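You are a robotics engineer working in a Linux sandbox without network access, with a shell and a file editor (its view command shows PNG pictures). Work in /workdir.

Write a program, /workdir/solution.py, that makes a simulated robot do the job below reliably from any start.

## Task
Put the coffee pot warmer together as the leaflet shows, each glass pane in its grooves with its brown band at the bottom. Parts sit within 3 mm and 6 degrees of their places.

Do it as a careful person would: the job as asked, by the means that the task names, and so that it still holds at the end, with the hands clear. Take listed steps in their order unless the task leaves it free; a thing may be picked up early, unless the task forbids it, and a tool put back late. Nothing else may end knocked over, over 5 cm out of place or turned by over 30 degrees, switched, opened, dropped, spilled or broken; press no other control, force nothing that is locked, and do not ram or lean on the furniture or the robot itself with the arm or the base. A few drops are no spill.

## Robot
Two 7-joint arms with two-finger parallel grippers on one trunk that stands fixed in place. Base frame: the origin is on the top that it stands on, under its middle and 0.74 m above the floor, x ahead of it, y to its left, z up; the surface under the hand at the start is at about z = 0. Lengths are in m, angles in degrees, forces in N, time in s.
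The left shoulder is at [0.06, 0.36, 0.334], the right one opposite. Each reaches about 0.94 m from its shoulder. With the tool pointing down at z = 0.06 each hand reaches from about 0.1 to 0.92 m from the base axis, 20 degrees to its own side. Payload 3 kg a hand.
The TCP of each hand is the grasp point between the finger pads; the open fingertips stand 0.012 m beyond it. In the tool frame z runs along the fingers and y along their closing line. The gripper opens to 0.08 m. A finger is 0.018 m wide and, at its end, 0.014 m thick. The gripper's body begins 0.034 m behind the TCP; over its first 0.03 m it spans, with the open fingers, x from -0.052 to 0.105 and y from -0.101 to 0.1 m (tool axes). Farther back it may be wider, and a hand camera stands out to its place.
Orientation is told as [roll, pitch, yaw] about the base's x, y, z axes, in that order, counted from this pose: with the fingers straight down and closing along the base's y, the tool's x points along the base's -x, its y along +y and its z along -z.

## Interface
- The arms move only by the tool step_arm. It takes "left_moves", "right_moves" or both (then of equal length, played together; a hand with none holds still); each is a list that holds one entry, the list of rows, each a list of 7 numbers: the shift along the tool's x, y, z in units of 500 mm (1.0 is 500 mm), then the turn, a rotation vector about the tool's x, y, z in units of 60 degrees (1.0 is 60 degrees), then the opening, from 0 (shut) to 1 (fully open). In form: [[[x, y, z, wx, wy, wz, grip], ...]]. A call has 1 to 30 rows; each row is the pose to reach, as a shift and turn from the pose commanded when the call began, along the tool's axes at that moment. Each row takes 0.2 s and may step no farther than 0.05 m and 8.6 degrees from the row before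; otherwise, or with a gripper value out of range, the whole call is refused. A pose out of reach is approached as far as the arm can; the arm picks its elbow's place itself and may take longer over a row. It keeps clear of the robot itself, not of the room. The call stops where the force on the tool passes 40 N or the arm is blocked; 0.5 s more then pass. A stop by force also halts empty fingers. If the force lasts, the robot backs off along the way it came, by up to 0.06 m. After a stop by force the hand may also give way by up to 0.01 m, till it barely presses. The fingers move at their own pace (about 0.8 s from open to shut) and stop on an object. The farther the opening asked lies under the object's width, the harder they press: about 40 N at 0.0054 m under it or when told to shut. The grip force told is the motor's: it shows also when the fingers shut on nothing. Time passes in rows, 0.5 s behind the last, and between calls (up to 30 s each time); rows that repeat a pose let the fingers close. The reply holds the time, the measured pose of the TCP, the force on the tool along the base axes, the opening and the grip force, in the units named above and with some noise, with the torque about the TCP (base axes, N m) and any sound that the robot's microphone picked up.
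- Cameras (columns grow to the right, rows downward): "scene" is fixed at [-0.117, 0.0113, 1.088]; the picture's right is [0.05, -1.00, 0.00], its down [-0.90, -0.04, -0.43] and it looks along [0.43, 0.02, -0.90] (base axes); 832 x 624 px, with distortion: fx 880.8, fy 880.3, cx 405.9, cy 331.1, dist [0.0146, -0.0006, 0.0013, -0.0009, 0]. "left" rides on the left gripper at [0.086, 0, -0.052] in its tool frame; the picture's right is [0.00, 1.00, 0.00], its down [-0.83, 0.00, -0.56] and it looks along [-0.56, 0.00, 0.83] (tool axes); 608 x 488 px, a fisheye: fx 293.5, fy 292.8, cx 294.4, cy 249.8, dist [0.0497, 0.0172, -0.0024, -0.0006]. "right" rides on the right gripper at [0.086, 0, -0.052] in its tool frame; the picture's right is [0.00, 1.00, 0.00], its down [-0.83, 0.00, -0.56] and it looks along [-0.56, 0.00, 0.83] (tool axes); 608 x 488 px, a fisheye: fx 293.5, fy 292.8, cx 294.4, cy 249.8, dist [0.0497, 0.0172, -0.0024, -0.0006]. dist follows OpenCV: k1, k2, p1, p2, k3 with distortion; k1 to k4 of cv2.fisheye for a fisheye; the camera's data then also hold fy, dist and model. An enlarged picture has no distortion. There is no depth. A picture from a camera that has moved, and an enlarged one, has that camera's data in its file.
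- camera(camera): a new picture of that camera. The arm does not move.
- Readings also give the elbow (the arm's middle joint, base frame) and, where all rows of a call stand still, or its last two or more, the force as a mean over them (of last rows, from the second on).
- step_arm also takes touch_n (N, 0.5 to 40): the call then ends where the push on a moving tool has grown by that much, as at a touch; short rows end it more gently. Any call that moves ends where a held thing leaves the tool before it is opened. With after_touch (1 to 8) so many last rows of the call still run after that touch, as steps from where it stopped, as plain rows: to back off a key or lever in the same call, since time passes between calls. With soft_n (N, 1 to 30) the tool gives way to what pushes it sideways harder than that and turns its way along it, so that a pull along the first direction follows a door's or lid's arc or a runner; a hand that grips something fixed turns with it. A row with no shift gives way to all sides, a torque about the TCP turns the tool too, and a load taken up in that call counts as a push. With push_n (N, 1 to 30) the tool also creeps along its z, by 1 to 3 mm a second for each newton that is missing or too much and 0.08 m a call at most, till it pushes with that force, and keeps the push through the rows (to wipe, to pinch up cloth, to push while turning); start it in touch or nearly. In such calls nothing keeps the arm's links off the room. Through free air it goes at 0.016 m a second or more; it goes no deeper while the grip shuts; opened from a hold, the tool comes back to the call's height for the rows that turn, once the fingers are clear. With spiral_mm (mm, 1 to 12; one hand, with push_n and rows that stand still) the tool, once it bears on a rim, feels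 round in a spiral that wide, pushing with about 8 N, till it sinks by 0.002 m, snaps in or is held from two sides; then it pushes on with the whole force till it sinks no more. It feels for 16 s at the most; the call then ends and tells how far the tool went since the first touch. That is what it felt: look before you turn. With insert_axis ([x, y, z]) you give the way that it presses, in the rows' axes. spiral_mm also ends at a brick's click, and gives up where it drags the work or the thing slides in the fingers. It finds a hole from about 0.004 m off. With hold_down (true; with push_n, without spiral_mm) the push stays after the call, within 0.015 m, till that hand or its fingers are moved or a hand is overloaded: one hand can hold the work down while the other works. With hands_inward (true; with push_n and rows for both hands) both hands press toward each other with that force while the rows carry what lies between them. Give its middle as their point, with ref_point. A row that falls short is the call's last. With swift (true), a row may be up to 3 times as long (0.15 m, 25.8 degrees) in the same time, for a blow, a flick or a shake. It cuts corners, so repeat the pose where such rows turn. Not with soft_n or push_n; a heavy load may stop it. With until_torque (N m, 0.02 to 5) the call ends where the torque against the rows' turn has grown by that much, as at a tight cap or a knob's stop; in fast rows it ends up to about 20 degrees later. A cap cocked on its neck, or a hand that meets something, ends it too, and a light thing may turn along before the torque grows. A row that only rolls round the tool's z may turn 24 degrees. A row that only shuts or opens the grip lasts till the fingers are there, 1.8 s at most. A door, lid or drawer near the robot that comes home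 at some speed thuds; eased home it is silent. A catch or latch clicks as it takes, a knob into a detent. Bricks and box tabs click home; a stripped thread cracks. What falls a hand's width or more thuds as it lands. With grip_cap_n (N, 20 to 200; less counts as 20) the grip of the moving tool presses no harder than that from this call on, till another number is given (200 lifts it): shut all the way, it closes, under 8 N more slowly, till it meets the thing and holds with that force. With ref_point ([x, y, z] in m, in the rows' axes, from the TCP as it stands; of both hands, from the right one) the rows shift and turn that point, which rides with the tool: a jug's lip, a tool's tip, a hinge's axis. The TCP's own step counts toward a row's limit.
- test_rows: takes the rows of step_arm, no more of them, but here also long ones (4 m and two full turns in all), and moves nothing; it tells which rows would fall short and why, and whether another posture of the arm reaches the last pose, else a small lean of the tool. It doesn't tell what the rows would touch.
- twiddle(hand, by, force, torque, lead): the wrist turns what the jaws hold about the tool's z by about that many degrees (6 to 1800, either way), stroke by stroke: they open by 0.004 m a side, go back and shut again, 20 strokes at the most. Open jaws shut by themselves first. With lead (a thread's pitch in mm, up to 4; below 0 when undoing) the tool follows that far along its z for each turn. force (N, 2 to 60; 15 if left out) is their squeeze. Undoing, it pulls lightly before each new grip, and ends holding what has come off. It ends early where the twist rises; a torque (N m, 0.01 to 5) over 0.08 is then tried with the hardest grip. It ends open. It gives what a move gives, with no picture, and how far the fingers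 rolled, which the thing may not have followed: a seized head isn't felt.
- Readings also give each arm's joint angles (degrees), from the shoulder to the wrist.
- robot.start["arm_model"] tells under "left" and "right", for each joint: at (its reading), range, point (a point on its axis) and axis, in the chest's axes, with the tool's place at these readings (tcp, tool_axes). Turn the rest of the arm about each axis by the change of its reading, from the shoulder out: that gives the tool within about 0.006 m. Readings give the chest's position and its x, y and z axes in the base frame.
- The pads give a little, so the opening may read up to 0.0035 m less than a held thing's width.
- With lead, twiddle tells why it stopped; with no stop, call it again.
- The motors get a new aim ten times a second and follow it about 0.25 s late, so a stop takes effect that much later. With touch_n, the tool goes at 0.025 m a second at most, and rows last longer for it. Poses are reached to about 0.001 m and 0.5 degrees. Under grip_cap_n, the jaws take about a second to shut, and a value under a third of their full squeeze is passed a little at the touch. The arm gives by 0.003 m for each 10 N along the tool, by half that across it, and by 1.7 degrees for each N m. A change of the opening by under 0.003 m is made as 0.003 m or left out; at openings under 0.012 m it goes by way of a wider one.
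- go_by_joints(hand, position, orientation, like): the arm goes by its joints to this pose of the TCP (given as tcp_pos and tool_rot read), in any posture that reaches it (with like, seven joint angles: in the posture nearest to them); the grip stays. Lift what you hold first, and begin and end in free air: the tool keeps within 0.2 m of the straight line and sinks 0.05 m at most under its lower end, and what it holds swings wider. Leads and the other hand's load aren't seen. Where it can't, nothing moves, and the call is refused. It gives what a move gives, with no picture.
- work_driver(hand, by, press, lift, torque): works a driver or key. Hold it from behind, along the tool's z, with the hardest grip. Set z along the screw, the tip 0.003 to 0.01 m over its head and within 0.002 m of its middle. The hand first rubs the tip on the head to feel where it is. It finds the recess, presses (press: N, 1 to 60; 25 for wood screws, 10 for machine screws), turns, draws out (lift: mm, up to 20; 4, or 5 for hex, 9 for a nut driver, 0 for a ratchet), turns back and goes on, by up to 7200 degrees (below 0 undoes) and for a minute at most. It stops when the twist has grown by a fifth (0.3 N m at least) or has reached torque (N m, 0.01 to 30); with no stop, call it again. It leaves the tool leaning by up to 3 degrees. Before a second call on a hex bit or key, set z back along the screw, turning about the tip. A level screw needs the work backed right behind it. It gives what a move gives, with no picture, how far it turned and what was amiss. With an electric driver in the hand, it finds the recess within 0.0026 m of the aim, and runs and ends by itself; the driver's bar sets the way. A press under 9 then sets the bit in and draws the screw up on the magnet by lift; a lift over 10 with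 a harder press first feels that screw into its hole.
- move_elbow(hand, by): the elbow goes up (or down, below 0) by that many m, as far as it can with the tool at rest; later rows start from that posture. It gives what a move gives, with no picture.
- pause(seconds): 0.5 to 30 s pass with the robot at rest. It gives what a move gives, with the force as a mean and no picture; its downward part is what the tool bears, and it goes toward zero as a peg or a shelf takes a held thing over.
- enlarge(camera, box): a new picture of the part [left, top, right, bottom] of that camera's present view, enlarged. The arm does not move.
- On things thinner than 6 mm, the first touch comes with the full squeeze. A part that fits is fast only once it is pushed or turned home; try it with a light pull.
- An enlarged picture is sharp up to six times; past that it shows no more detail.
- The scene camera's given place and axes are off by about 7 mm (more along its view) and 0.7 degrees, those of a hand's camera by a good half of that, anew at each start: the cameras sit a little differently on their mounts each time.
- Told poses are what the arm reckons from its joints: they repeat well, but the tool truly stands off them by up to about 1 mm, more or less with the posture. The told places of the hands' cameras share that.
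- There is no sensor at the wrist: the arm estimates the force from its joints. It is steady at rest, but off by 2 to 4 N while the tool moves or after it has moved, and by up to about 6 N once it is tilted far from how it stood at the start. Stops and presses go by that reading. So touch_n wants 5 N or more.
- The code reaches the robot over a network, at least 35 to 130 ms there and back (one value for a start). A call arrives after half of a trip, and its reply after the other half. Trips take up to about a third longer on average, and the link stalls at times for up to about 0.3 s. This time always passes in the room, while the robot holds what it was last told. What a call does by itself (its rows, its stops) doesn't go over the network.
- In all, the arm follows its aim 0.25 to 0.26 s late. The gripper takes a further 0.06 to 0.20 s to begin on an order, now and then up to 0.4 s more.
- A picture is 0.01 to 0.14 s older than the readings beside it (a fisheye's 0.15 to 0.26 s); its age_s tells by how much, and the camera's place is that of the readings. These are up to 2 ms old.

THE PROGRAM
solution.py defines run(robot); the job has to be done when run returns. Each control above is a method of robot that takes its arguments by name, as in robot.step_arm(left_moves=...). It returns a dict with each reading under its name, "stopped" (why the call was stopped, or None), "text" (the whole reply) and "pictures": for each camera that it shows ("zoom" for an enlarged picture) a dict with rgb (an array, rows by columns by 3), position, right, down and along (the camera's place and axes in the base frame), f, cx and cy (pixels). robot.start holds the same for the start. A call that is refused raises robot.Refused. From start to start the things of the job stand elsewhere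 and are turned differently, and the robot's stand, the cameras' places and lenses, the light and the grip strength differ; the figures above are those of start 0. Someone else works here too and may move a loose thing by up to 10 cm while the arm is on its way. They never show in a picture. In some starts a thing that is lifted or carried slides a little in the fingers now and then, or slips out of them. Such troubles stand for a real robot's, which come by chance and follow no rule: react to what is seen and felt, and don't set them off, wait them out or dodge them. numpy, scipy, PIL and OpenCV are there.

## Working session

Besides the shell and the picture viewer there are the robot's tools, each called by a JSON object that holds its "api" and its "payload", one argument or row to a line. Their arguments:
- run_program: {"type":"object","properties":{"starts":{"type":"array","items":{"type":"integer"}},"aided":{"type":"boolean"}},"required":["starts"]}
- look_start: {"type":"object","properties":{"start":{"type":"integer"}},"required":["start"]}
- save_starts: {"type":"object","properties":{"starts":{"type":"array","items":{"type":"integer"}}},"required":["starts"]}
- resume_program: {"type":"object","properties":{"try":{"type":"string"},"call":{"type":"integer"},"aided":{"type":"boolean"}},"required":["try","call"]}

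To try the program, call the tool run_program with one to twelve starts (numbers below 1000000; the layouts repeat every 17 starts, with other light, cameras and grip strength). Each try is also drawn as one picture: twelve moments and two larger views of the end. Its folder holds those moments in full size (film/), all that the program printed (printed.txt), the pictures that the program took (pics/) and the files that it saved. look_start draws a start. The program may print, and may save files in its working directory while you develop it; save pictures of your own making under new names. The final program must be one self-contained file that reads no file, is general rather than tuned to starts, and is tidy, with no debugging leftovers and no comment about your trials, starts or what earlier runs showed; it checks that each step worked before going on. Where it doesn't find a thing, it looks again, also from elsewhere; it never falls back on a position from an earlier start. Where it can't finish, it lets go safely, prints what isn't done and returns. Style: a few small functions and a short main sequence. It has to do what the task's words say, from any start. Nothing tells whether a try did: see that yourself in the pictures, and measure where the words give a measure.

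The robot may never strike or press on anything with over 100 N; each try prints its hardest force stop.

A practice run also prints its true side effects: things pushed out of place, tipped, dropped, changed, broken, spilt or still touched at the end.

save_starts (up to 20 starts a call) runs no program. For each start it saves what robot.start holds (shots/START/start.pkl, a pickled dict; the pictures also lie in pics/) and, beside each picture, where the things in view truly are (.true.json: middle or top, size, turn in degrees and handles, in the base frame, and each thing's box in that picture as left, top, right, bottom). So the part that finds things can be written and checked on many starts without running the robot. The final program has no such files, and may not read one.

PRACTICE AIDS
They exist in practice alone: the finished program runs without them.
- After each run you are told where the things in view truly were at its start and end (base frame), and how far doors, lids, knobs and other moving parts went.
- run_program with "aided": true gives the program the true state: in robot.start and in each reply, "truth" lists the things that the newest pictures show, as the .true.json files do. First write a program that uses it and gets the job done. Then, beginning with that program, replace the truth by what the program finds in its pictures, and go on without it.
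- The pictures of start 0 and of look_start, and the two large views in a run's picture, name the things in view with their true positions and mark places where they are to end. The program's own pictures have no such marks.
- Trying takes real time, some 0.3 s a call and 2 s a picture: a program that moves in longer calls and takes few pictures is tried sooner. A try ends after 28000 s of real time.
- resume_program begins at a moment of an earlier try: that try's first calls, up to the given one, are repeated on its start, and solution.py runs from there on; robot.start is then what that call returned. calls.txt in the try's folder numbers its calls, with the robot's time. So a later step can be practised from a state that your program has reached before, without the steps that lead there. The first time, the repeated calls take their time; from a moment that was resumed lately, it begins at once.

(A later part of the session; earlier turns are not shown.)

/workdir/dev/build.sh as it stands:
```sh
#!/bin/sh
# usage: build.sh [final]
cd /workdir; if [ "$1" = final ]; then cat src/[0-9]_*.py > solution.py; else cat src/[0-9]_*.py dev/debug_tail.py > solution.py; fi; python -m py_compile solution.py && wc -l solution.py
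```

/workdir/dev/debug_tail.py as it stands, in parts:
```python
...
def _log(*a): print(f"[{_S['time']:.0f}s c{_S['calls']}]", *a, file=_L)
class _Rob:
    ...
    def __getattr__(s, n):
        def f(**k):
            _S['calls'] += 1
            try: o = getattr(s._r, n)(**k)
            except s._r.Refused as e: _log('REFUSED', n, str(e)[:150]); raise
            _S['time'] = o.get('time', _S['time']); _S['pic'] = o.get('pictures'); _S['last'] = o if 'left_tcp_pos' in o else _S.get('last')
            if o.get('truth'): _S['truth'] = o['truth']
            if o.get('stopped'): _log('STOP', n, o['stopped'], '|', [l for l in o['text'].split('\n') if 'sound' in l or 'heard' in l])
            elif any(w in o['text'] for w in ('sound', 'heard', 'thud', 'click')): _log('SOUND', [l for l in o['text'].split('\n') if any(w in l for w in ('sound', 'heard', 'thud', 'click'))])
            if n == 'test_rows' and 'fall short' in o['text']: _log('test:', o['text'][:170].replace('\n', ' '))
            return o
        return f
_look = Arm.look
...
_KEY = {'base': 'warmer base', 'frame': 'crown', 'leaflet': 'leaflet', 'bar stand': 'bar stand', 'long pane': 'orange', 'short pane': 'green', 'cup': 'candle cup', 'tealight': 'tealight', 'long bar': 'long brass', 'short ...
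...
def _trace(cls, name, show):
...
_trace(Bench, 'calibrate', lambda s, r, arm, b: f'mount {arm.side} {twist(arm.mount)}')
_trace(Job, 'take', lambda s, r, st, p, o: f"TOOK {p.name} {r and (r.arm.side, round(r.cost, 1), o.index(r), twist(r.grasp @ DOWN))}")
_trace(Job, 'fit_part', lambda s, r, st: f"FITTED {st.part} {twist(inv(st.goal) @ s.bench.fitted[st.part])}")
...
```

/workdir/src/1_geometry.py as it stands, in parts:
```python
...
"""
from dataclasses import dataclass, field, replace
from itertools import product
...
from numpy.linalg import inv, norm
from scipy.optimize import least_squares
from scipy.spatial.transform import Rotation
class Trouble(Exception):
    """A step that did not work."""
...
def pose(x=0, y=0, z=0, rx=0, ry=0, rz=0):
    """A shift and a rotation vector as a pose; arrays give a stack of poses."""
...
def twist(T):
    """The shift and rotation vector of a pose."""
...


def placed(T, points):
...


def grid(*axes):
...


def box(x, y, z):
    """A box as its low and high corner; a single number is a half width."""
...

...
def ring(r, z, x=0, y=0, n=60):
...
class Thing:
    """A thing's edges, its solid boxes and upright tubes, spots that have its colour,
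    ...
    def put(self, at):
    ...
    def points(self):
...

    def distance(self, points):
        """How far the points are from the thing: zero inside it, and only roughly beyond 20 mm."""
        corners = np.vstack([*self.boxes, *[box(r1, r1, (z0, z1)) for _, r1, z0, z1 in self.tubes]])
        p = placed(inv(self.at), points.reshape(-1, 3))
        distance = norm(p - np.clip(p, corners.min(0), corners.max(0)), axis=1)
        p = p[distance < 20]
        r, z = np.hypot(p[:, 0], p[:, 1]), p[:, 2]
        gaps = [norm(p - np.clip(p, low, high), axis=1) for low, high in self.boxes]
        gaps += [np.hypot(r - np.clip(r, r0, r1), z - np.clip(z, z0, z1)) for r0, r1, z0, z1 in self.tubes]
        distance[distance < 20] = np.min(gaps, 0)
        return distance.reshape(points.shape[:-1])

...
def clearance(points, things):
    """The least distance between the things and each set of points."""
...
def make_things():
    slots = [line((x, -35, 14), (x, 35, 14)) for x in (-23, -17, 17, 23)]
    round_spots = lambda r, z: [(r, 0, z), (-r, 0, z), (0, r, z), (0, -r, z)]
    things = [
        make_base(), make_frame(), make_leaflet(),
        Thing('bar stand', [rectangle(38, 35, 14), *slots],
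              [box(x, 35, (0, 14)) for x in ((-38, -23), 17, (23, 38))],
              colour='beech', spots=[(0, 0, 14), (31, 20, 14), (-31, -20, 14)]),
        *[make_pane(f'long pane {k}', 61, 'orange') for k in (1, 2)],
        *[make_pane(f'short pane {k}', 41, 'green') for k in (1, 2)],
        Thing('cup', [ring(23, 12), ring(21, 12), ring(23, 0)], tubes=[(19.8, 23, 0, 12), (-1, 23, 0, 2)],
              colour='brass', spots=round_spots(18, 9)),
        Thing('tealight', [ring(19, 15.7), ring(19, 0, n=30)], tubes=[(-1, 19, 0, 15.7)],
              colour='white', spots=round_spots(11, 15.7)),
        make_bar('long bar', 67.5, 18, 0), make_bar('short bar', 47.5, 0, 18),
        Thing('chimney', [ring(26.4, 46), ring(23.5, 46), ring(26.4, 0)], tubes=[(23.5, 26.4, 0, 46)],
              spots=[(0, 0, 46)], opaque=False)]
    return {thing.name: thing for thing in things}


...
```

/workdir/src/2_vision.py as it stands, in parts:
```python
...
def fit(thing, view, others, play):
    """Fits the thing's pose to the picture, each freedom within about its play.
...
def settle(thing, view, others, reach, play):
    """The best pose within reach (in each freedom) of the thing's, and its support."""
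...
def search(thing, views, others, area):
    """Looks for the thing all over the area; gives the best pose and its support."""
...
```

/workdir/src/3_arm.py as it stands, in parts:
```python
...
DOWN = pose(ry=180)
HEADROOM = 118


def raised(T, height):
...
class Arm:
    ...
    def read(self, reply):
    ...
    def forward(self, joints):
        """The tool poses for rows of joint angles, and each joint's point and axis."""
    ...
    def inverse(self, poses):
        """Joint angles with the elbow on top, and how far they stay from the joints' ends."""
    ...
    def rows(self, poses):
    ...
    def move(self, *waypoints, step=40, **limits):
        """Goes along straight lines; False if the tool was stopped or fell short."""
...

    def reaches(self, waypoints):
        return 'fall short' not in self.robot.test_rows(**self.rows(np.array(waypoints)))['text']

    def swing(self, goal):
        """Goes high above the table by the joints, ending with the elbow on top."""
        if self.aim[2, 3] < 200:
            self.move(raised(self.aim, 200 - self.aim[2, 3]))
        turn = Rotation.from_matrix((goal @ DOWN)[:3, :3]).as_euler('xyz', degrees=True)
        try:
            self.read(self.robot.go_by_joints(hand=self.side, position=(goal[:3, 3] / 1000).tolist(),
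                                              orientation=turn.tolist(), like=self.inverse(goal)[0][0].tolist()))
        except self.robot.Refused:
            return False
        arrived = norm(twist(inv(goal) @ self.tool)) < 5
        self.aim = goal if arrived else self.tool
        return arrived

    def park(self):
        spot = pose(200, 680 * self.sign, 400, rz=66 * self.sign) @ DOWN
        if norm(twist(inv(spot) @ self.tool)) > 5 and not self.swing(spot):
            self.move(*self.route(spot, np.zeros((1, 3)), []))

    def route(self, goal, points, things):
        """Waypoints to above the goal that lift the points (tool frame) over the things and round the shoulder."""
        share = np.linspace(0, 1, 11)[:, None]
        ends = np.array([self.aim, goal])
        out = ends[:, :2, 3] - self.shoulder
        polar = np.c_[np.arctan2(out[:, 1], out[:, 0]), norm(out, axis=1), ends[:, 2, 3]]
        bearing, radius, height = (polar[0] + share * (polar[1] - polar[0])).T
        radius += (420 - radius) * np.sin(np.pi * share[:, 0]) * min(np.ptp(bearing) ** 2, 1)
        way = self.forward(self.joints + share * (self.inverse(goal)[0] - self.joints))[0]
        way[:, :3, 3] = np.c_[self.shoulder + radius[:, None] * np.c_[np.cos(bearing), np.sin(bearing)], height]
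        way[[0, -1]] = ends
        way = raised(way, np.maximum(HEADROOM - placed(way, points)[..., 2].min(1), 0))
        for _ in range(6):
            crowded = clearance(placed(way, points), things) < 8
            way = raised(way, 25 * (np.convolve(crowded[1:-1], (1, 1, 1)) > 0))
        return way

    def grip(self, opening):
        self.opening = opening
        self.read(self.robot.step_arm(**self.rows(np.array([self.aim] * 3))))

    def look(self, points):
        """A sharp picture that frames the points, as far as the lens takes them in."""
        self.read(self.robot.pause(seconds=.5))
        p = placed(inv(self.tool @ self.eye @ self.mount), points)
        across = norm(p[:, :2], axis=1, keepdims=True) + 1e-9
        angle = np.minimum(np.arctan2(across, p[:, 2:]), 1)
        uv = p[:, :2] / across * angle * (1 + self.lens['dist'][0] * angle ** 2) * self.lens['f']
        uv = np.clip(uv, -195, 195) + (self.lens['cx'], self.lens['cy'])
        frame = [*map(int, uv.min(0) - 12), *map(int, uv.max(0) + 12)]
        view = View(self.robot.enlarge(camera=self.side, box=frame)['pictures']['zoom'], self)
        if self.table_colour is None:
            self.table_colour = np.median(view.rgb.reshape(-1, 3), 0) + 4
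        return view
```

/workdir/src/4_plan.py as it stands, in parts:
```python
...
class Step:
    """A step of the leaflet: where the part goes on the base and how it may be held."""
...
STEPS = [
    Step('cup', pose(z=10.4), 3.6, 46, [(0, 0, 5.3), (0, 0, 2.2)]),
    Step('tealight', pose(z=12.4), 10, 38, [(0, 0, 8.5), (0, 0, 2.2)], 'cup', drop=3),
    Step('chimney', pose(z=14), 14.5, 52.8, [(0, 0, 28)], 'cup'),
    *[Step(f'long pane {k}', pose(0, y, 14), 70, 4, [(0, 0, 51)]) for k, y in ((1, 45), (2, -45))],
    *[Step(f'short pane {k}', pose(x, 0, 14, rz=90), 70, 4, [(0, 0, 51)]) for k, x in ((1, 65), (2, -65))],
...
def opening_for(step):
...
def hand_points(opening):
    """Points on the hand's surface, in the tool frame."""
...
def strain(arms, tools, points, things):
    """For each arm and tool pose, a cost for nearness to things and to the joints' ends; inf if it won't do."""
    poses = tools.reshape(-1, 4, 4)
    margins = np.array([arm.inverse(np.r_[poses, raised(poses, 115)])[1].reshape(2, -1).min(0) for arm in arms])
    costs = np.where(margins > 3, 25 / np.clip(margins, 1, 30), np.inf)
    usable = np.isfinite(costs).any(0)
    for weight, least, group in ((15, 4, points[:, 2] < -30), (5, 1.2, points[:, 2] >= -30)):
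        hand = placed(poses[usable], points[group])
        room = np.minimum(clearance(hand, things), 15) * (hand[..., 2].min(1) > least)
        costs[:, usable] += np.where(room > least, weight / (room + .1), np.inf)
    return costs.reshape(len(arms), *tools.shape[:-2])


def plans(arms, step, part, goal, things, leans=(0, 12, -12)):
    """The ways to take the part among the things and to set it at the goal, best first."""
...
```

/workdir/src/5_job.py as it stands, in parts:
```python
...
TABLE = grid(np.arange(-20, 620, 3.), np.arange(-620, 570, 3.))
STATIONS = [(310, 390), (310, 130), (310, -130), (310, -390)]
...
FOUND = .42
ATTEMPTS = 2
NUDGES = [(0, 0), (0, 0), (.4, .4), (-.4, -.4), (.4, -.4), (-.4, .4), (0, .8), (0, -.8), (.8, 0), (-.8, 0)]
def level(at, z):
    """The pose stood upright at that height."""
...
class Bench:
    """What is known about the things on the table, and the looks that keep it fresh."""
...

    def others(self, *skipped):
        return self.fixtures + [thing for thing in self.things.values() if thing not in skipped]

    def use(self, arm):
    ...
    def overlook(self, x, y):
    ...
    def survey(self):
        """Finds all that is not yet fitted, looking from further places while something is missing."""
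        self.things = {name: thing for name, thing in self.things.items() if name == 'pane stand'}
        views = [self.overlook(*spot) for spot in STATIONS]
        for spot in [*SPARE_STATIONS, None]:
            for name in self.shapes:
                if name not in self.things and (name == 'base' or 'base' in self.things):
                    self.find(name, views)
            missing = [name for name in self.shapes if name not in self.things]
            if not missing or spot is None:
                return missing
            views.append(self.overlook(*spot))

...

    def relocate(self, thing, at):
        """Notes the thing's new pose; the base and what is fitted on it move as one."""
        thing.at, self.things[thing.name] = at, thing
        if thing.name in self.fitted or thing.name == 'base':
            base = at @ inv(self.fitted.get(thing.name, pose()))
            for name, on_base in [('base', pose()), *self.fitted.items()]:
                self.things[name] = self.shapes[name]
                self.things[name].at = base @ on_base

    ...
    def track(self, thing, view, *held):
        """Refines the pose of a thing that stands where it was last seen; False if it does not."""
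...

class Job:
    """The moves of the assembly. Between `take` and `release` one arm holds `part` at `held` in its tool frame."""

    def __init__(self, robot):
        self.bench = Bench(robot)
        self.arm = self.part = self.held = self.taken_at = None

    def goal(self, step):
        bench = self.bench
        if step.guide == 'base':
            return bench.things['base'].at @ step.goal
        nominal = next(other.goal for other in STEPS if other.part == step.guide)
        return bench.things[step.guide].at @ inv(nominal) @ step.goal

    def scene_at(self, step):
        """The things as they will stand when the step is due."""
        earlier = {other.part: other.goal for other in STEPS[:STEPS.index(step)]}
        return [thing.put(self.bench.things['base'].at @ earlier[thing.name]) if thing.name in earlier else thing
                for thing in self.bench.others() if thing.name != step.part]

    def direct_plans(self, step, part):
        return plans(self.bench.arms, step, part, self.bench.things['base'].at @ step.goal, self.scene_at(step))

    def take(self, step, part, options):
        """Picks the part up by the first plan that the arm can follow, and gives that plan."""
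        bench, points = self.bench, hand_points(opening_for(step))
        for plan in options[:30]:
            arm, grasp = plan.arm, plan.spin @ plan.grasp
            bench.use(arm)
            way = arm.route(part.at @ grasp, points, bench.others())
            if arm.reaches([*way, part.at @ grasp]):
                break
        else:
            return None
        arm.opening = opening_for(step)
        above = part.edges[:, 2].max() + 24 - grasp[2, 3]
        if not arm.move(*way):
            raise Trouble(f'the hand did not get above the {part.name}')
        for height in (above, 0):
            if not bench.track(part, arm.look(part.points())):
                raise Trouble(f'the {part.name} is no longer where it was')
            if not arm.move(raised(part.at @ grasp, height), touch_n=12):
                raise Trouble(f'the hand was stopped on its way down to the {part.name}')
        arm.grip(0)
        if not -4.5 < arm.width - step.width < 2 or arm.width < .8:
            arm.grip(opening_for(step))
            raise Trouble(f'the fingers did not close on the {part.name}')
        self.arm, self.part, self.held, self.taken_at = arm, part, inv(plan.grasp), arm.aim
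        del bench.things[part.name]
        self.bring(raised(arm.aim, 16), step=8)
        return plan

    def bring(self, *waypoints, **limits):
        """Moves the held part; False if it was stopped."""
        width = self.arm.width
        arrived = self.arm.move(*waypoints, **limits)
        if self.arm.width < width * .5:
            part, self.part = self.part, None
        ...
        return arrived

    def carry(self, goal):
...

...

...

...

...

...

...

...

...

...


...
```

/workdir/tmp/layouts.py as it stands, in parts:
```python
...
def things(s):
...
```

```bash
cd /workdir && python - <<'E'
def sub(p,*pairs):
    s=open(p).read()
    for a,b in pairs:
        assert s.count(a)==1,(p,a,s.count(a))
        s=s.replace(a,b)
    open(p,'w').write(s)
open('dev/ed.py','w').write('''def sub(p,*pairs):
    s=open(p).read()
    for a,b in pairs:
        assert s.count(a)==1,(p,a,s.count(a))
        s=s.replace(a,b)
    open(p,'w').write(s)
def between(p,a,b,new):
    s=open(p).read();i=s.index(a);j=s.index(b,i+1) if b else len(s)
    open(p,'w').write(s[:i]+new+s[j:])
''')
exec(open('dev/ed.py').read())
sub('src/1_geometry.py',
("""    def distance(self, points):
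        \"\"\"How far the points are from the thing: zero inside it, and only roughly beyond 20 mm.\"\"\"
        corners = np.vstack([*self.boxes, *[box(r1, r1, (z0, z1)) for _, r1, z0, z1 in self.tubes]])
""","""    def hulls(self):
        return [*self.boxes, *[box(r1, r1, (z0, z1)) for _, r1, z0, z1 in self.tubes]]

    def lift_over(self, points, margin):
        \"\"\"How far each set of points has to rise to pass over the thing.\"\"\"
        x, y, z = np.moveaxis(placed(inv(self.at), points), -1, 0)
        hulls = np.array(self.hulls()) + [[-margin], [margin]]
        return np.max([((x > low[0]) & (x < high[0]) & (y > low[1]) & (y < high[1])) * (high[2] - z)
                       for low, high in hulls], (0, -1))

    def distance(self, points):
        \"\"\"How far the points are from the thing: zero inside it, and only roughly beyond 20 mm.\"\"\"
        corners = np.vstack(self.hulls())
"""),
("[ring(19, 15.7), ring(19, 0, n=30)], tubes=[(-1, 19, 0, 15.7)]","[ring(19, 16), ring(19, 0, n=30)], tubes=[(-1, 19, 0, 16)]"),
("round_spots(11, 15.7)","round_spots(11, 16)"),
("(-1, 23, 0, 2)","(-1, 23, 0, 4)"))
sub('src/4_plan.py',
("Step('tealight', pose(z=12.4), 10, 38, [(0, 0, 8.5), (0, 0, 2.2)], 'cup', drop=3)","Step('tealight', pose(z=14.4), 8, 38, [(0, 0, 8.5), (0, 0, 2.2)], 'cup', drop=1)"),
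("""    costs = np.where(margins > 3, 25 / np.clip(margins, 1, 30), np.inf)
""","""    crowding = np.array([arm.crowding(poses) for arm in arms])
    costs = np.where(margins > 3, 25 / np.clip(margins, 1, 30) + 4 * crowding, np.inf)
"""))
between('src/3_arm.py',"    def reaches(self","    def swing",'''    def reaches(self, waypoints):
        try:
            return 'fall short' not in self.robot.test_rows(**self.rows(np.array(waypoints)))['text']
        except self.robot.Refused:
            return False

    def crowding(self, poses):
        """From 0 to 1: how near the wrist is to the other arm's shoulder."""
        wrist = poses[:, :2, 3] - 180 * poses[:, :2, 2]
        return np.clip((300 - norm(wrist - self.shoulder * (1, -1), axis=1)) / 100, 0, 1)

''')
between('src/3_arm.py',"    def park(self","    def look",'''    def park(self):
        spot = pose(200, 680 * self.sign, 350, rz=66 * self.sign) @ DOWN
        if norm(twist(inv(spot) @ self.tool)) > 5 and not self.swing(spot):
            self.move(*self.route(self.aim, spot, np.zeros((1, 3)), []))

    def route(self, start, goal, points, things):
        """Waypoints from above the start to above the goal, round the shoulder and with the points
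        (tool frame) over the things."""
        share, ends = np.linspace(0, 1, 41)[:, None], np.array([start, goal])
        out, joints = ends[:, :2, 3] - self.shoulder, self.inverse(ends)[0]
        polar = np.c_[np.arctan2(out[:, 1], out[:, 0]), norm(out, axis=1), ends[:, 2, 3]]
        bearing, radius, height = (polar[0] + share * (polar[1] - polar[0])).T
        radius += (420 - radius) * np.sin(np.pi * share[:, 0]) * min(np.ptp(bearing) ** 2, 1)
        way = self.forward(joints[0] + share * (joints[1] - joints[0]))[0]
        way[:, :3, 3] = np.c_[self.shoulder + radius[:, None] * np.c_[np.cos(bearing), np.sin(bearing)], height]
        way[[0, -1]] = ends
        swept = placed(way, points)
        needed = maximum_filter1d(np.max([0 * height, *[thing.lift_over(swept, 10) for thing in things]], 0), 9)
        wanted = np.maximum(HEADROOM * (1 - self.crowding(way)), 30) - swept[..., 2].min(1)
        return raised(way, np.maximum(needed, wanted))[::4]

    def grip(self, opening):
        """Moves the fingers and waits till they stand still."""
        self.opening = opening
        for _ in range(4):
            before = self.width
            self.read(self.robot.step_arm(**self.rows(np.array([self.aim] * 2))))
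            if abs(self.width - before) < .5:
                break

    def raise_elbow(self):
        if abs(self.joints[2]) > 20:
            with suppress(self.robot.Refused):
                self.read(self.robot.move_elbow(hand=self.side, by=.2))

''')
sub('src/3_arm.py',
("""        self.read(self.robot.pause(seconds=.5))
""","""        self.read(self.robot.pause(seconds=.5))
        drift = twist(inv(self.aim) @ self.tool)
        self.aim = self.aim @ pose(*drift - np.clip(drift / 2, -JITTER, JITTER))
"""),
("HEADROOM = 118\n","HEADROOM = 118\nJITTER = np.repeat((.2, .1), 3)\n"))
sub('src/1_geometry.py',("from dataclasses","from contextlib import suppress\nfrom dataclasses"),("from scipy.optimize","from scipy.ndimage import maximum_filter1d\nfrom scipy.optimize"))
between('src/5_job.py',"class Job:",None,'''class Job:
    """The moves of the assembly. Between `take` and `release` one arm holds `part` at `held` in its tool frame."""

    def __init__(self, robot):
        self.bench = Bench(robot)
        self.arm = self.step = self.part = self.held = self.origin = None

    def goal(self, step):
        bench = self.bench
        if step.guide == 'base':
            return bench.things['base'].at @ step.goal
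        nominal = next(other.goal for other in STEPS if other.part == step.guide)
        return bench.things[step.guide].at @ inv(nominal) @ step.goal

    def scene_at(self, step):
        """The things as they will stand when the step is due."""
        earlier = {other.part: other.goal for other in STEPS[:STEPS.index(step)]}
        return [thing.put(self.bench.things['base'].at @ earlier[thing.name]) if thing.name in earlier else thing
                for thing in self.bench.others() if thing.name != step.part]

    def direct_plans(self, step, part):
        return plans(self.bench.arms, step, part, self.bench.things['base'].at @ step.goal, self.scene_at(step))

    def choose(self, step, part, options):
        """The first plan that the arm can follow to its end, and the way to the part."""
        bench, hand = self.bench, hand_points(opening_for(step))
        for plan in options[:80]:
            arm, start, end = plan.arm, part.at @ plan.spin @ plan.grasp, plan.goal @ plan.grasp
            load = np.r_[hand, placed(inv(plan.grasp), part.edges[:, :3])]
            bench.use(arm)
            way = arm.route(arm.aim, start, hand, bench.obstacles())
            if arm.reaches([*way, start, *arm.route(start, end, load, bench.obstacles(part)), end]):
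                return plan, way
        return None, None

    def take(self, step, part, options):
        """Picks the part up by one of the plans and gives that plan; None if none will do."""
        plan, way = self.choose(step, part, options)
        if plan is None:
            return None
        arm, grasp = plan.arm, plan.spin @ plan.grasp
        arm.opening = opening_for(step)
        if not arm.move(*way):
            raise Trouble(f'the hand did not get above the {part.name}')
        for height in (part.edges[:, 2].max() + 22 - grasp[2, 3], 0):
            if not self.bench.track(part, arm.look(part.points())):
                raise Trouble(f'the {part.name} is no longer where it was')
            if not arm.move(raised(part.at @ grasp, height), touch_n=12):
                raise Trouble(f'the hand was stopped on its way down to the {part.name}')
        arm.grip(0)
        if not max(step.width - 4.5, .8) < arm.width < step.width + 2:
            arm.grip(opening_for(step))
            raise Trouble(f'the fingers did not close on the {part.name}')
        self.arm, self.step, self.part = arm, step, self.bench.things.pop(part.name)
        self.held, self.origin = inv(plan.grasp), part.at @ plan.spin
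        self.bring(raised(arm.aim, 16), step=8)
        return plan

    def bring(self, *waypoints, **limits):
        """Moves the held part; False if it was stopped."""
        arrived = self.arm.move(*waypoints, **limits)
        if self.arm.width < self.step.width * .4:
            self.part = None
            raise Trouble(f'the {self.step.part} slipped out of the fingers')
        return arrived

    def carry(self, goal):
        arm = self.arm
        load = np.r_[hand_points(arm.width), placed(self.held, self.part.edges[:, :3])]
        if not self.bring(*arm.route(arm.aim, goal @ inv(self.held), load, self.bench.obstacles())):
            raise Trouble(f'the hand was stopped while it carried the {self.part.name}')

    def look_past_load(self, points):
        return self.arm.look(np.r_[points, placed(self.arm.tool @ self.held, self.part.edges[:, :3])])

    def measure_hold(self, view):
        """Sees how the part sits in the fingers."""
        part, tool = self.part, self.arm.tool
        part.at = tool @ self.held
        at, support = settle(part, view, [], (3, 1, 3, 0, 3, 0), (2, 1, 1, .3, 1.5, .01 if part.tubes else .3))
        if support < FOUND:
            raise Trouble(f'the {part.name} is not seen in the fingers')
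        part.at, self.held = at, inv(tool) @ at

    def still_held(self, view):
        """Whether the part's upper edges are where they were in the fingers."""
        part = self.part
        part.at = self.arm.tool @ self.held
        upper = replace(part, edges=[part.edges[part.edges[:, 2] > 5]])
        at, support = fit(upper, view, [], (1, 1, 1, .1, .7, .01))
        return support > FOUND and norm(at[:3, 3] - part.at[:3, 3]) < .8

    def mate(self):
        return self.bench.things['frame' if self.step.guide == 'frame' else 'base']

    def present(self, spin):
        """Holds the part high over its place, a pane beside the base where its foot shows, and measures both."""
        offset = self.step.goal[:3, 3] * (1, 1, 0)
        beside = inv(self.step.goal) @ pose(*offset * 26 / max(norm(offset), 1)) @ self.step.goal
        for _ in range(3):
            self.carry(self.goal(self.step) @ beside @ spin)
            view = self.look_past_load(self.mate().points())
            self.measure_hold(view)
            if self.bench.track(self.mate(), view, self.part):
                return
            self.bring(raised(self.arm.aim, 110))
            view = self.look_past_load(self.mate().at[:3, 3] + grid((-200, 200), (-200, 200), (0,)))
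            self.bench.find_again([view], self.part.put(self.arm.tool @ self.held))
        raise Trouble('the base is no longer where it was')

    def insert(self, spin):
        """Lowers the held part onto its seat, feeling at the entry whether it goes in."""
        arm, step = self.arm, self.step
        tool = lambda height: raised(self.goal(step), height) @ spin @ inv(self.held)
        for nudge in NUDGES:
            self.present(spin)
            self.bring(tool(arm.aim[2, 3] - tool(0)[2, 3]))
            self.bring(tool(step.depth + 5), touch_n=12)
            view = self.look_past_load(self.mate().points())
            if not (self.still_held(view) and self.bench.track(self.mate(), view, self.part)):
                continue
            aside = pose(*nudge)
            self.bring(aside @ tool(step.depth + 1.5), step=2)
            self.bring(aside @ tool(step.depth - 2.5), step=1.5)
            entered = arm.tool[2, 3] - arm.aim[2, 3] < 1.2
            if entered and self.bring(aside @ tool(min(step.depth - 2.5, step.drop + 3)), touch_n=12, step=4):
                self.bring(aside @ tool(step.drop or -1), step=1.5)
                if arm.tool[2, 3] - tool(step.drop)[2, 3] < 1.5:
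                    return
            self.bring(aside @ tool(step.depth + 5), step=8)
        raise Trouble(f'the {step.part} does not go into its place')

    def release(self):
        arm, self.part = self.arm, None
        arm.grip(opening_for(self.step))
        arm.move(raised(arm.aim, 20), step=10)
        arm.move(raised(arm.aim, 30))
        arm.raise_elbow()

    def fit_part(self, step):
        bench = self.bench
        part = bench.things[step.part]
        plan = self.take(step, part, self.direct_plans(step, part))
        if plan is None and self.set_aside(step):
            plan = self.take(step, part, self.direct_plans(step, part))
        if plan is None:
            raise Trouble(f'the {part.name} cannot be reached')
        self.insert(inv(bench.things['base'].at @ step.goal) @ plan.goal)
        self.release()
        goal = self.goal(step)
        view = self.arm.look(part.put(goal).points())
        at, support = fit(part.put(goal), view, bench.others(), (1, 1, .5, .3, .3, .01 if part.tubes else 1))
        if support < FOUND or norm(at[:3, 3] - goal[:3, 3]) > 2.5:
            raise Trouble(f'the {part.name} is not seen in its place')
        bench.fitted[part.name] = level(inv(bench.things['base'].at) @ at, step.goal[2, 3])
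        bench.relocate(bench.things['base'], bench.things['base'].at)

    def free_spots(self, part):
        """Poses on the table with room round them, the roomiest first."""
        base = self.bench.things['base'].at[:3, 3]
        spots = grid(np.arange(150, 480, 15), np.arange(-450, 460, 15), (10,))
        room = clearance(spots[:, None], self.bench.others(part))
        spots = spots[np.argsort(norm(spots - base, axis=1) / 8 - np.minimum(room, 120))]
        for _ in range(10):
            for yaw in (0,) if part.tubes else (0, 90, 45, -45):
                at = pose(*spots[0, :2], rz=yaw)
                if clearance(part.put(at).points(), self.bench.others(part)) > 30:
                    yield at
            spots = spots[norm(spots - spots[0], axis=1) > 60]

    def set_down(self, spot):
        """Stands the held part on the spot and lets go."""
        part = self.part
        self.carry(spot)
        with suppress(Trouble):
            self.measure_hold(self.look_past_load(spot[None, :3, 3]))
        if self.bring(raised(spot, 5) @ inv(self.held), touch_n=12):
            self.bring(raised(spot, -.5) @ inv(self.held), step=1.5)
        self.release()
        self.bench.relocate(part, spot)

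    def set_aside(self, step):
        """Moves a part from where it cannot be taken to its place to a spot from where it can."""
        bench = self.bench
        part = bench.things[step.part]
        for spot in self.free_spots(part):
            then = self.direct_plans(step, part.put(spot))
            if then and then[0].cost < 9:
                options = plans(bench.arms, step, part, spot, bench.others(part), (0, 12, -12, 24, -24, 35, 45))
                plan = self.take(step, part, options)
                if plan:
                    self.set_down(plan.goal)
                    if not bench.track(part, self.arm.look(part.points())):
                        raise Trouble(f'the {part.name} is not seen where it was set down')
                    return True
        return False

    def let_go(self):
        """Sets a held part down where it came from, or else on whatever is under it."""
        with suppress(Trouble):
            if self.part:
                self.set_down(self.origin)
        if self.part:
            self.arm.move(raised(self.arm.aim, 12 - self.arm.aim[2, 3]), touch_n=10)
            self.release()

    def assemble(self):
        bench = self.bench
        missing = bench.survey()
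        todo = [step for step in STEPS if step.part not in bench.fitted]
        if 'base' in missing or todo[0].part in missing:
            raise Trouble(f'not found: {", ".join(missing)}')
        awkward = [step for step in todo if step.part not in missing and 'pane' not in step.part
                   and not self.direct_plans(step, bench.things[step.part])]
        for step in todo:
            awkward = [later for later in awkward if later.part not in bench.fitted and not self.set_aside(later)]
            if step.part in missing:
                raise Trouble(f'not found: {step.part}')
            self.fit_part(step)


def run(robot):
    job = Job(robot)
    for arm in job.bench.arms:
        arm.move(raised(arm.aim, 370 - arm.aim[2, 3]))
    for _ in range(ATTEMPTS):
        try:
            job.assemble()
            break
        except Trouble as trouble:
            print(trouble)
            job.let_go()
    job.bench.use(None)
    left = [step.part for step in STEPS if step.part not in job.bench.fitted]
    print(f'Not done: {", ".join(left)}' if left else 'The warmer is put together.')
''')
sub('src/5_job.py',
("ATTEMPTS = 2","ATTEMPTS = 4"),
("""    def others(self, *skipped):
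        return self.fixtures + [thing for thing in self.things.values() if thing not in skipped]
""","""    def obstacles(self, *skipped):
        return [thing for thing in self.things.values() if thing not in skipped]

    def others(self, *skipped):
        return self.fixtures + self.obstacles(*skipped)
"""),
("""        self.things = {name: thing for name, thing in self.things.items() if name == 'pane stand'}
        views = [self.overlook(*spot) for spot in STATIONS]
""","""        views = [self.overlook(*spot) for spot in STATIONS]
        self.things = {name: thing for name, thing in self.things.items() if name == 'pane stand'}
        if self.fitted:
            self.find_again(views)
"""),
("""    def relocate(self, thing, at):""","""    def find_again(self, views, *held):
        \"\"\"Looks for the base, with all that is on it, round its last place.\"\"\"
        base, last = self.shapes['base'], self.shapes['base'].at
        parts = [self.shapes[name].put(at) for name, at in self.fitted.items() if not self.shapes[name].tubes]
        edges = [np.c_[part.points(), part.edges[:, 3:] @ part.at[:3, :3].T] for part in parts]
        boxes = [np.sort(placed(part.at, corners), 0) for part in parts for corners in part.boxes]
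        whole = Thing('base', [base.edges, *edges], [*base.boxes, *boxes])
        others = [*held, *[thing for thing in self.others(base) if thing.name not in self.fitted]]
        at, support = search(whole, views, others, TABLE[norm(TABLE - last[:2, 3], axis=1) < 125])
        if support < FOUND:
            raise Trouble('the base is not found again')
        self.relocate(base, at @ pose(rz=180 * (at[:3, 0] @ last[:3, 0] < 0)))

    def relocate(self, thing, at):"""))
sub('dev/debug_tail.py',
("if o.get('truth'): _S['truth'] = o['truth']","""if o.get('truth'):
                _S['truth'] = o['truth']; held = _S.get('held', '?')
                for t in o['truth']:
                    if 'pane' in t['name'] and 'stand' not in t['name']: continue
                    c = np.array(t['centre']) * 1000; old = _S.setdefault('pos', {}).get(t['name']); _S['pos'][t['name']] = c
                    if old is not None and norm(c - old) > 3 and held not in t['name']: _log('NOTE moved', t['name'], old, c - old, 'tilt', t['tilt'], 'yaw', t['yaw'])"""),
("_trace(Job, 'take',","""_trace(Job, 'bring', lambda s, r, *a, **k: _S.update(held=_KEY[s.step.part.rstrip(' 12')]))
_trace(Arm, 'raise_elbow', lambda s, r: f'elbow {s.joints}')
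_mh = Job.measure_hold
def _mh2(s, v):
    h = s.held; _mh(s, v); d = twist(inv(h) @ s.held)
    if norm(d[[0, 2, 4]]) > 2: _log('NOTE hold', s.part.name, f'v{v.n}', d)
Job.measure_hold = _mh2
_trace(Job, 'still_held', lambda s, r, v: not r and f'NOTE not still held {s.part.name} v{v.n}')
_trace(Job, 'set_aside', lambda s, r, st: f'NOTE aside {st.part} {r}')
_pr = Job.present
def _pr2(s, spin):
    _S['n', s.step.part] = _S.get(('n', s.step.part), 0) + 1
    if _S['n', s.step.part] > 1: _log('NOTE retry', s.step.part)
    _pr(s, spin)
Job.present = _pr2
_trace(Job, 'take',"""))
E
dev/build.sh
```

```text
1142 solution.py
```

{"api": "run_program", "payload": {
  "starts": [0,1,2,3,4,5,6,7],
  "aided": true
}}

```text
start 0: the program ran to its end; ended at 567 s after 396 calls; force stops 0; side effects: none; picture: runs/013_start0/film.png
truly, at the start (base frame, m): brass candle cup middle [0.158, 0.165, 0.006], turned -113.0 degrees; white tealight middle [0.169, -0.002, 0.008], turned 174.0 degrees; short glass chimney middle [0.263, 0.312, 0.023], turned -156.0 degrees; short green glass pane middle [0.28, 0.124, 0.04], turned -83.0 degrees; short green glass pane middle [0.319, 0.129, 0.04], turned -83.0 degrees; long orange glass pane middle [0.359, 0.133, 0.04], turned -83.0 degrees; long orange glass pane middle [0.399, 0.138, 0.04], turned -83.0 degrees; bronze crown frame middle [0.422, -0.301, 0.008], turned -48.0 degrees; long brass grate bar middle [0.238, -0.292, 0.009], turned -35.0 degrees; short brass grate bar middle [0.132, -0.056, 0.009], turned -174.0 degrees; leaflet middle [0.64, -0.076, 0.133], turned -90.0 degrees; bronze warmer base middle [0.315, -0.03, 0.047], turned -90.0 degrees; beech pane stand middle [0.339, 0.131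, 0.01], turned -83.0 degrees; beech bar stand middle [0.275, -0.22, 0.007], turned -90.0 degrees
truly, at the end (base frame, m): brass candle cup middle [0.315, -0.03, 0.016], turned -144.0 degrees; white tealight middle [0.315, -0.03, 0.022], turned -65.0 degrees; short glass chimney middle [0.315, -0.03, 0.037], turned -172.0 degrees; short green glass pane middle [0.315, -0.095, 0.048], turned 180.0 degrees; short green glass pane middle [0.316, 0.034, 0.048], turned 0.0 degrees; long orange glass pane middle [0.27, -0.031, 0.048], turned -90.0 degrees; long orange glass pane middle [0.36, -0.03, 0.048], turned -90.0 degrees; bronze crown frame middle [0.315, -0.031, 0.092], turned -90.0 degrees; long brass grate bar middle [0.315, -0.03, 0.1], turned -90.0 degrees; short brass grate bar middle [0.314, -0.031, 0.1], turned -180.0 degrees
The warmer is put together.

start 1: the program ran to its end; ended at 799 s after 473 calls; force stops 0; side effects: none; picture: runs/013_start1/film.png
truly, at the start (base frame, m): brass candle cup middle [0.176, -0.122, 0.006], turned 169.0 degrees; white tealight middle [0.479, 0.245, 0.008], turned -81.0 degrees; short glass chimney middle [0.106, -0.019, 0.023], turned 33.0 degrees; short green glass pane middle [0.302, 0.158, 0.04], turned -72.0 degrees; short green glass pane middle [0.341, 0.17, 0.04], turned -72.0 degrees; long orange glass pane middle [0.379, 0.182, 0.04], turned -72.0 degrees; long orange glass pane middle [0.417, 0.194, 0.04], turned -72.0 degrees; bronze crown frame middle [0.408, -0.266, 0.008], turned -86.0 degrees; long brass grate bar middle [0.23, -0.073, 0.009], turned -86.0 degrees; short brass grate bar middle [0.166, -0.21, 0.009], turned -1.0 degrees; leaflet middle [0.613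, -0.031, 0.133], turned -98.0 degrees; beech pane stand middle [0.36, 0.176, 0.01], turned -72.0 degrees; bronze warmer base middle [0.315, -0.03, 0.047], turned -90.0 degrees; beech bar stand middle [0.275, -0.22, 0.007], turned -90.0 degrees
truly, at the end (base frame, m): white tealight middle [0.315, -0.03, 0.022], turned -7.0 degrees; short green glass pane middle [0.302, 0.158, 0.04], turned -72.0 degrees; short green glass pane middle [0.341, 0.17, 0.04], turned -72.0 degrees; long orange glass pane middle [0.38, 0.183, 0.04], turned -72.0 degrees; long orange glass pane middle [0.419, 0.195, 0.04], turned -72.0 degrees; bronze crown frame middle [0.408, -0.266, 0.008], turned -86.0 degrees; long brass grate bar middle [0.315, 0.361, 0.009], turned 180.0 degrees
the chimney is no longer where it was
the chimney is no longer where it was
the long pane 1 does not go into its place
the long pane 1 does not go into its place
Not done: long pane 1, long pane 2, short pane 1, short pane 2, frame, long bar, short bar

start 2: the program ran to its end; ended at 874 s after 367 calls; force stops 0; side effects: none; picture: runs/013_start2/film.png
truly, at the start (base frame, m): brass candle cup middle [0.29, 0.287, 0.006], turned -101.0 degrees; white tealight middle [0.078, 0.149, 0.008], turned 104.0 degrees; short glass chimney middle [0.158, 0.174, 0.023], turned -162.0 degrees; short green glass pane middle [0.338, 0.159, 0.04], turned -78.0 degrees; short green glass pane middle [0.377, 0.167, 0.04], turned -78.0 degrees; long orange glass pane middle [0.416, 0.175, 0.04], turned -78.0 degrees; long orange glass pane middle [0.455, 0.183, 0.04], turned -78.0 degrees; bronze crown frame middle [0.438, -0.228, 0.008], turned 101.0 degrees; long brass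 grate bar middle [0.167, -0.24, 0.009], turned 125.0 degrees; short brass grate bar middle [0.19, -0.134, 0.009], turned 168.0 degrees; leaflet middle [0.634, -0.05, 0.133], turned -90.0 degrees; bronze warmer base middle [0.315, -0.03, 0.047], turned -90.0 degrees; beech pane stand middle [0.397, 0.171, 0.01], turned -78.0 degrees; beech bar stand middle [0.275, -0.22, 0.007], turned -90.0 degrees
truly, at the end (base frame, m): brass candle cup middle [0.315, -0.03, 0.016], turned -132.0 degrees; white tealight middle [0.316, -0.03, 0.022], turned 164.0 degrees; short glass chimney middle [0.316, -0.03, 0.037], turned 168.0 degrees; short green glass pane middle [0.314, -0.095, 0.048], turned 180.0 degrees; short green glass pane middle [0.316, 0.035, 0.048], turned 0.0 degrees; long orange glass pane middle [0.36, -0.029, 0.048], turned -90.0 degrees; long orange glass pane middle [0.27, -0.029, 0.048], turned -90.0 degrees; bronze crown frame middle [0.315, -0.03, 0.092], turned 90.0 degrees; long brass grate bar middle [0.167, -0.24, 0.009], turned 125.0 degrees; short brass grate bar middle [0.19, -0.134, 0.009], turned 168.0 degrees
the cup slipped out of the fingers
the long bar cannot be reached
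the long bar cannot be reached
the long bar cannot be reached
Not done: long bar, short bar

start 3: the program ran to its end; ended at 676 s after 448 calls; force stops 0; side effects: none; picture: runs/013_start3/film.png
truly, at the start (base frame, m): brass candle cup middle [0.475, -0.028, 0.006], turned -157.0 degrees; short glass chimney middle [0.275, 0.256, 0.023], turned 28.0 degrees; short green glass pane middle [0.344, 0.093, 0.04], turned -77.0 degrees; short green glass pane middle [0.383, 0.101, 0.04], turned -77.0 degrees; long orange glass pane middle [0.422, 0.11, 0.04], turned -77.0 degrees; long orange glass pane middle [0.461, 0.119, 0.04], turned -77.0 degrees; bronze crown frame middle [0.306, -0.42, 0.008], turned -99.0 degrees; long brass grate bar middle [0.132, -0.049, 0.009], turned 43.0 degrees; leaflet middle [0.64, -0.116, 0.133], turned -90.0 degrees; beech pane stand middle [0.403, 0.106, 0.01], turned -77.0 degrees; bronze warmer base middle [0.315, -0.08, 0.047], turned -90.0 degrees; beech bar stand middle [0.275, -0.27, 0.007], turned -90.0 degrees
truly, at the end (base frame, m): brass candle cup middle [0.315, -0.081, 0.016], turned -23.0 degrees; white tealight middle [0.315, -0.081, 0.022], turned 157.0 degrees; short glass chimney middle [0.316, -0.081, 0.037], turned -137.0 degrees; short green glass pane middle [0.315, -0.015, 0.048], turned 180.0 degrees; short green glass pane middle [0.316, -0.145, 0.048], turned 180.0 degrees; long orange glass pane middle [0.27, -0.08, 0.048], turned -90.0 degrees; long orange glass pane middle [0.36, -0.08, 0.048], turned -90.0 degrees; bronze crown frame middle [0.315, -0.08, 0.092], turned -90.0 degrees; long brass grate bar middle [0.315, -0.08, 0.1], turned -90.0 degrees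; short brass grate bar middle [0.314, -0.08, 0.1], turned 180.0 degrees
The warmer is put together.

start 4: the program ran to its end; ended at 960 s after 483 calls; force stops 0; side effects: none; picture: runs/013_start4/film.png
truly, at the start (base frame, m): brass candle cup middle [0.116, -0.034, 0.006], turned 146.0 degrees; white tealight middle [0.494, 0.083, 0.008], turned -171.0 degrees; short glass chimney middle [0.315, 0.189, 0.023], turned 5.0 degrees; short green glass pane middle [0.299, 0.036, 0.04], turned -72.0 degrees; short green glass pane middle [0.337, 0.048, 0.04], turned -72.0 degrees; long orange glass pane middle [0.375, 0.06, 0.04], turned -72.0 degrees; long orange glass pane middle [0.413, 0.072, 0.04], turned -72.0 degrees; bronze crown frame middle [0.431, -0.307, 0.008], turned -86.0 degrees; long brass grate bar middle [0.106, -0.179, 0.009], turned -146.0 degrees; short brass grate bar middle [0.203, -0.38, 0.009], turned 102.0 degrees; leaflet middle [0.636, -0.172, 0.133], turned -88.0 degrees; bronze warmer base middle [0.315, -0.13, 0.047], turned -90.0 degrees; beech bar stand middle [0.275, -0.32, 0.007], turned -90.0 degrees; beech pane stand middle [0.356, 0.054, 0.01], turned -72.0 degrees
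truly, at the end (base frame, m): white tealight middle [0.314, -0.13, 0.022], turned -80.0 degrees; short glass chimney middle [0.315, -0.13, 0.037], turned -85.0 degrees; short green glass pane middle [0.296, 0.035, 0.04], turned -73.0 degrees; short green glass pane middle [0.316, -0.195, 0.048], turned 180.0 degrees; long orange glass pane middle [0.36, -0.13, 0.048], turned -90.0 degrees; long orange glass pane middle [0.27, -0.131, 0.048], turned -90.0 degrees; bronze crown frame middle [0.431, -0.307, 0.008], turned -86.0 degrees; long brass grate bar middle [0.106, -0.179, 0.009], turned -146.0 degrees; short brass grate bar middle [0.203, -0.38, 0.009], turned 102.0 degrees
the short pane 2 does not go into its place
the short pane 2 does not go into its place
the short pane 2 is no longer where it was
the short pane 2 is no longer where it was
Not done: short pane 2, frame, long bar, short bar

start 5: the program ran to its end; ended at 716 s after 446 calls; force stops 0; side effects: none; picture: runs/013_start5/film.png
truly, at the start (base frame, m): brass candle cup middle [0.178, 0.072, 0.006], turned -21.0 degrees; white tealight middle [0.485, 0.248, 0.008], turned 105.0 degrees; short glass chimney middle [0.277, 0.177, 0.023], turned -145.0 degrees; short green glass pane middle [0.381, 0.146, 0.04], turned -91.0 degrees; short green glass pane middle [0.421, 0.145, 0.04], turned -91.0 degrees; long orange glass pane middle [0.461, 0.144, 0.04], turned -91.0 degrees; long orange glass pane middle [0.501, 0.144, 0.04], turned -91.0 degrees; bronze crown frame middle [0.459, -0.259, 0.008], turned -92.0 degrees; short brass grate bar middle [0.191, -0.113, 0.009], turned 57.0 degrees; leaflet middle [0.641, -0.046, 0.133], turned -92.0 degrees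; bronze warmer base middle [0.315, -0.03, 0.047], turned -90.0 degrees; beech pane stand middle [0.441, 0.145, 0.01], turned -91.0 degrees; beech bar stand middle [0.275, -0.22, 0.007], turned -90.0 degrees
truly, at the end (base frame, m): brass candle cup middle [0.315, -0.031, 0.016], turned 70.0 degrees; white tealight middle [0.315, -0.031, 0.022], turned -44.0 degrees; short glass chimney middle [0.316, -0.03, 0.037], turned -174.0 degrees; short green glass pane middle [0.316, 0.035, 0.048], turned 0.0 degrees; short green glass pane middle [0.316, -0.095, 0.048], turned 180.0 degrees; long orange glass pane middle [0.27, -0.03, 0.048], turned -90.0 degrees; long orange glass pane middle [0.36, -0.03, 0.048], turned -90.0 degrees; bronze crown frame middle [0.315, -0.03, 0.092], turned -90.0 degrees; long brass grate bar middle [0.316, -0.031, 0.1], turned -90.0 degrees; short brass grate bar middle [0.315, -0.03, 0.1], turned 180.0 degrees
the long pane 1 cannot be reached
The warmer is put together.

start 6: the program ran to its end; ended at 1094 s after 2362 calls; force stops 0; side effects: none; picture: runs/013_start6/film.png
truly, at the start (base frame, m): brass candle cup middle [0.292, 0.417, 0.006], turned -54.0 degrees; white tealight middle [0.451, -0.039, 0.008], turned -156.0 degrees; short glass chimney middle [0.478, 0.323, 0.023], turned 179.0 degrees; short green glass pane middle [0.23, 0.28, 0.04], turned -108.0 degrees; short green glass pane middle [0.268, 0.268, 0.04], turned -108.0 degrees; long orange glass pane middle [0.306, 0.256, 0.04], turned -108.0 degrees; long orange glass pane middle [0.344, 0.244, 0.04], turned -108.0 degrees; bronze crown frame middle [0.441, -0.209, 0.008], turned -6.0 degrees; long brass grate bar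 middle [0.136, 0.16, 0.009], turned 71.0 degrees; short brass grate bar middle [0.453, 0.047, 0.009], turned -49.0 degrees; leaflet middle [0.644, 0.034, 0.133], turned -90.0 degrees; beech pane stand middle [0.287, 0.262, 0.01], turned -108.0 degrees; bronze warmer base middle [0.315, 0.07, 0.047], turned -90.0 degrees
truly, at the end (base frame, m): brass candle cup middle [0.315, 0.07, 0.016], turned 141.0 degrees; white tealight middle [0.315, 0.07, 0.022], turned -64.0 degrees; short glass chimney middle [0.315, 0.069, 0.037], turned 104.0 degrees; short green glass pane middle [0.23, 0.28, 0.04], turned -107.0 degrees; short green glass pane middle [0.316, 0.135, 0.048], turned 0.0 degrees; long orange glass pane middle [0.36, 0.07, 0.048], turned -90.0 degrees; long orange glass pane middle [0.27, 0.07, 0.048], turned -90.0 degrees; bronze crown frame middle [0.441, -0.209, 0.008], turned -6.0 degrees; long brass grate bar middle [0.136, 0.16, 0.009], turned 71.0 degrees; short brass grate bar middle [0.453, 0.047, 0.009], turned -49.0 degrees
the short pane 2 cannot be reached
the short pane 2 cannot be reached
the short pane 2 cannot be reached
the short pane 2 cannot be reached
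Not done: short pane 2, frame, long bar, short bar

start 7: the program ran to its end; ended at 612 s after 281 calls; force stops 0; side effects: none; picture: runs/013_start7/film.png
truly, at the start (base frame, m): brass candle cup middle [0.432, 0.074, 0.006], turned -64.0 degrees; white tealight middle [0.206, 0.37, 0.008], turned -15.0 degrees; short glass chimney middle [0.378, 0.404, 0.023], turned 63.0 degrees; short green glass pane middle [0.356, 0.284, 0.04], turned -99.0 degrees; short green glass pane middle [0.396, 0.278, 0.04], turned -99.0 degrees; long orange glass pane middle [0.435, 0.272, 0.04], turned -99.0 degrees; long orange glass pane middle [0.475, 0.265, 0.04], turned -99.0 degrees; bronze crown frame middle [0.437, -0.095, 0.008], turned -9.0 degrees; long brass grate bar middle [0.24, 0.241, 0.009], turned 147.0 degrees; short brass grate bar middle [0.101, 0.081, 0.009], turned -141.0 degrees; leaflet middle [0.644, 0.06, 0.133], turned -89.0 degrees; beech pane stand middle [0.415, 0.275, 0.01], turned -99.0 degrees; bronze warmer base middle [0.315, 0.07, 0.047], turned -90.0 degrees
truly, at the end (base frame, m): brass candle cup middle [0.315, 0.07, 0.016], turned 26.0 degrees; white tealight middle [0.316, 0.07, 0.022], turned 99.0 degrees; short glass chimney middle [0.446, 0.369, 0.027], turned 62.0 degrees; short green glass pane middle [0.356, 0.284, 0.04], turned -99.0 degrees; short green glass pane middle [0.396, 0.278, 0.04], turned -99.0 degrees; long orange glass pane middle [0.435, 0.272, 0.04], turned -99.0 degrees; long orange glass pane middle [0.475, 0.265, 0.04], turned -99.0 degrees; bronze crown frame middle [0.437, -0.095, 0.008], turned -9.0 degrees; long brass grate bar middle [0.24, 0.241, 0.009], turned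 147.0 degrees; short brass grate bar middle [0.101, 0.081, 0.009], turned -141.0 degrees
the chimney slipped out of the fingers
not found: chimney
not found: chimney
not found: chimney
Not done: chimney, long pane 1, long pane 2, short pane 1, short pane 2, frame, long bar, short bar
```

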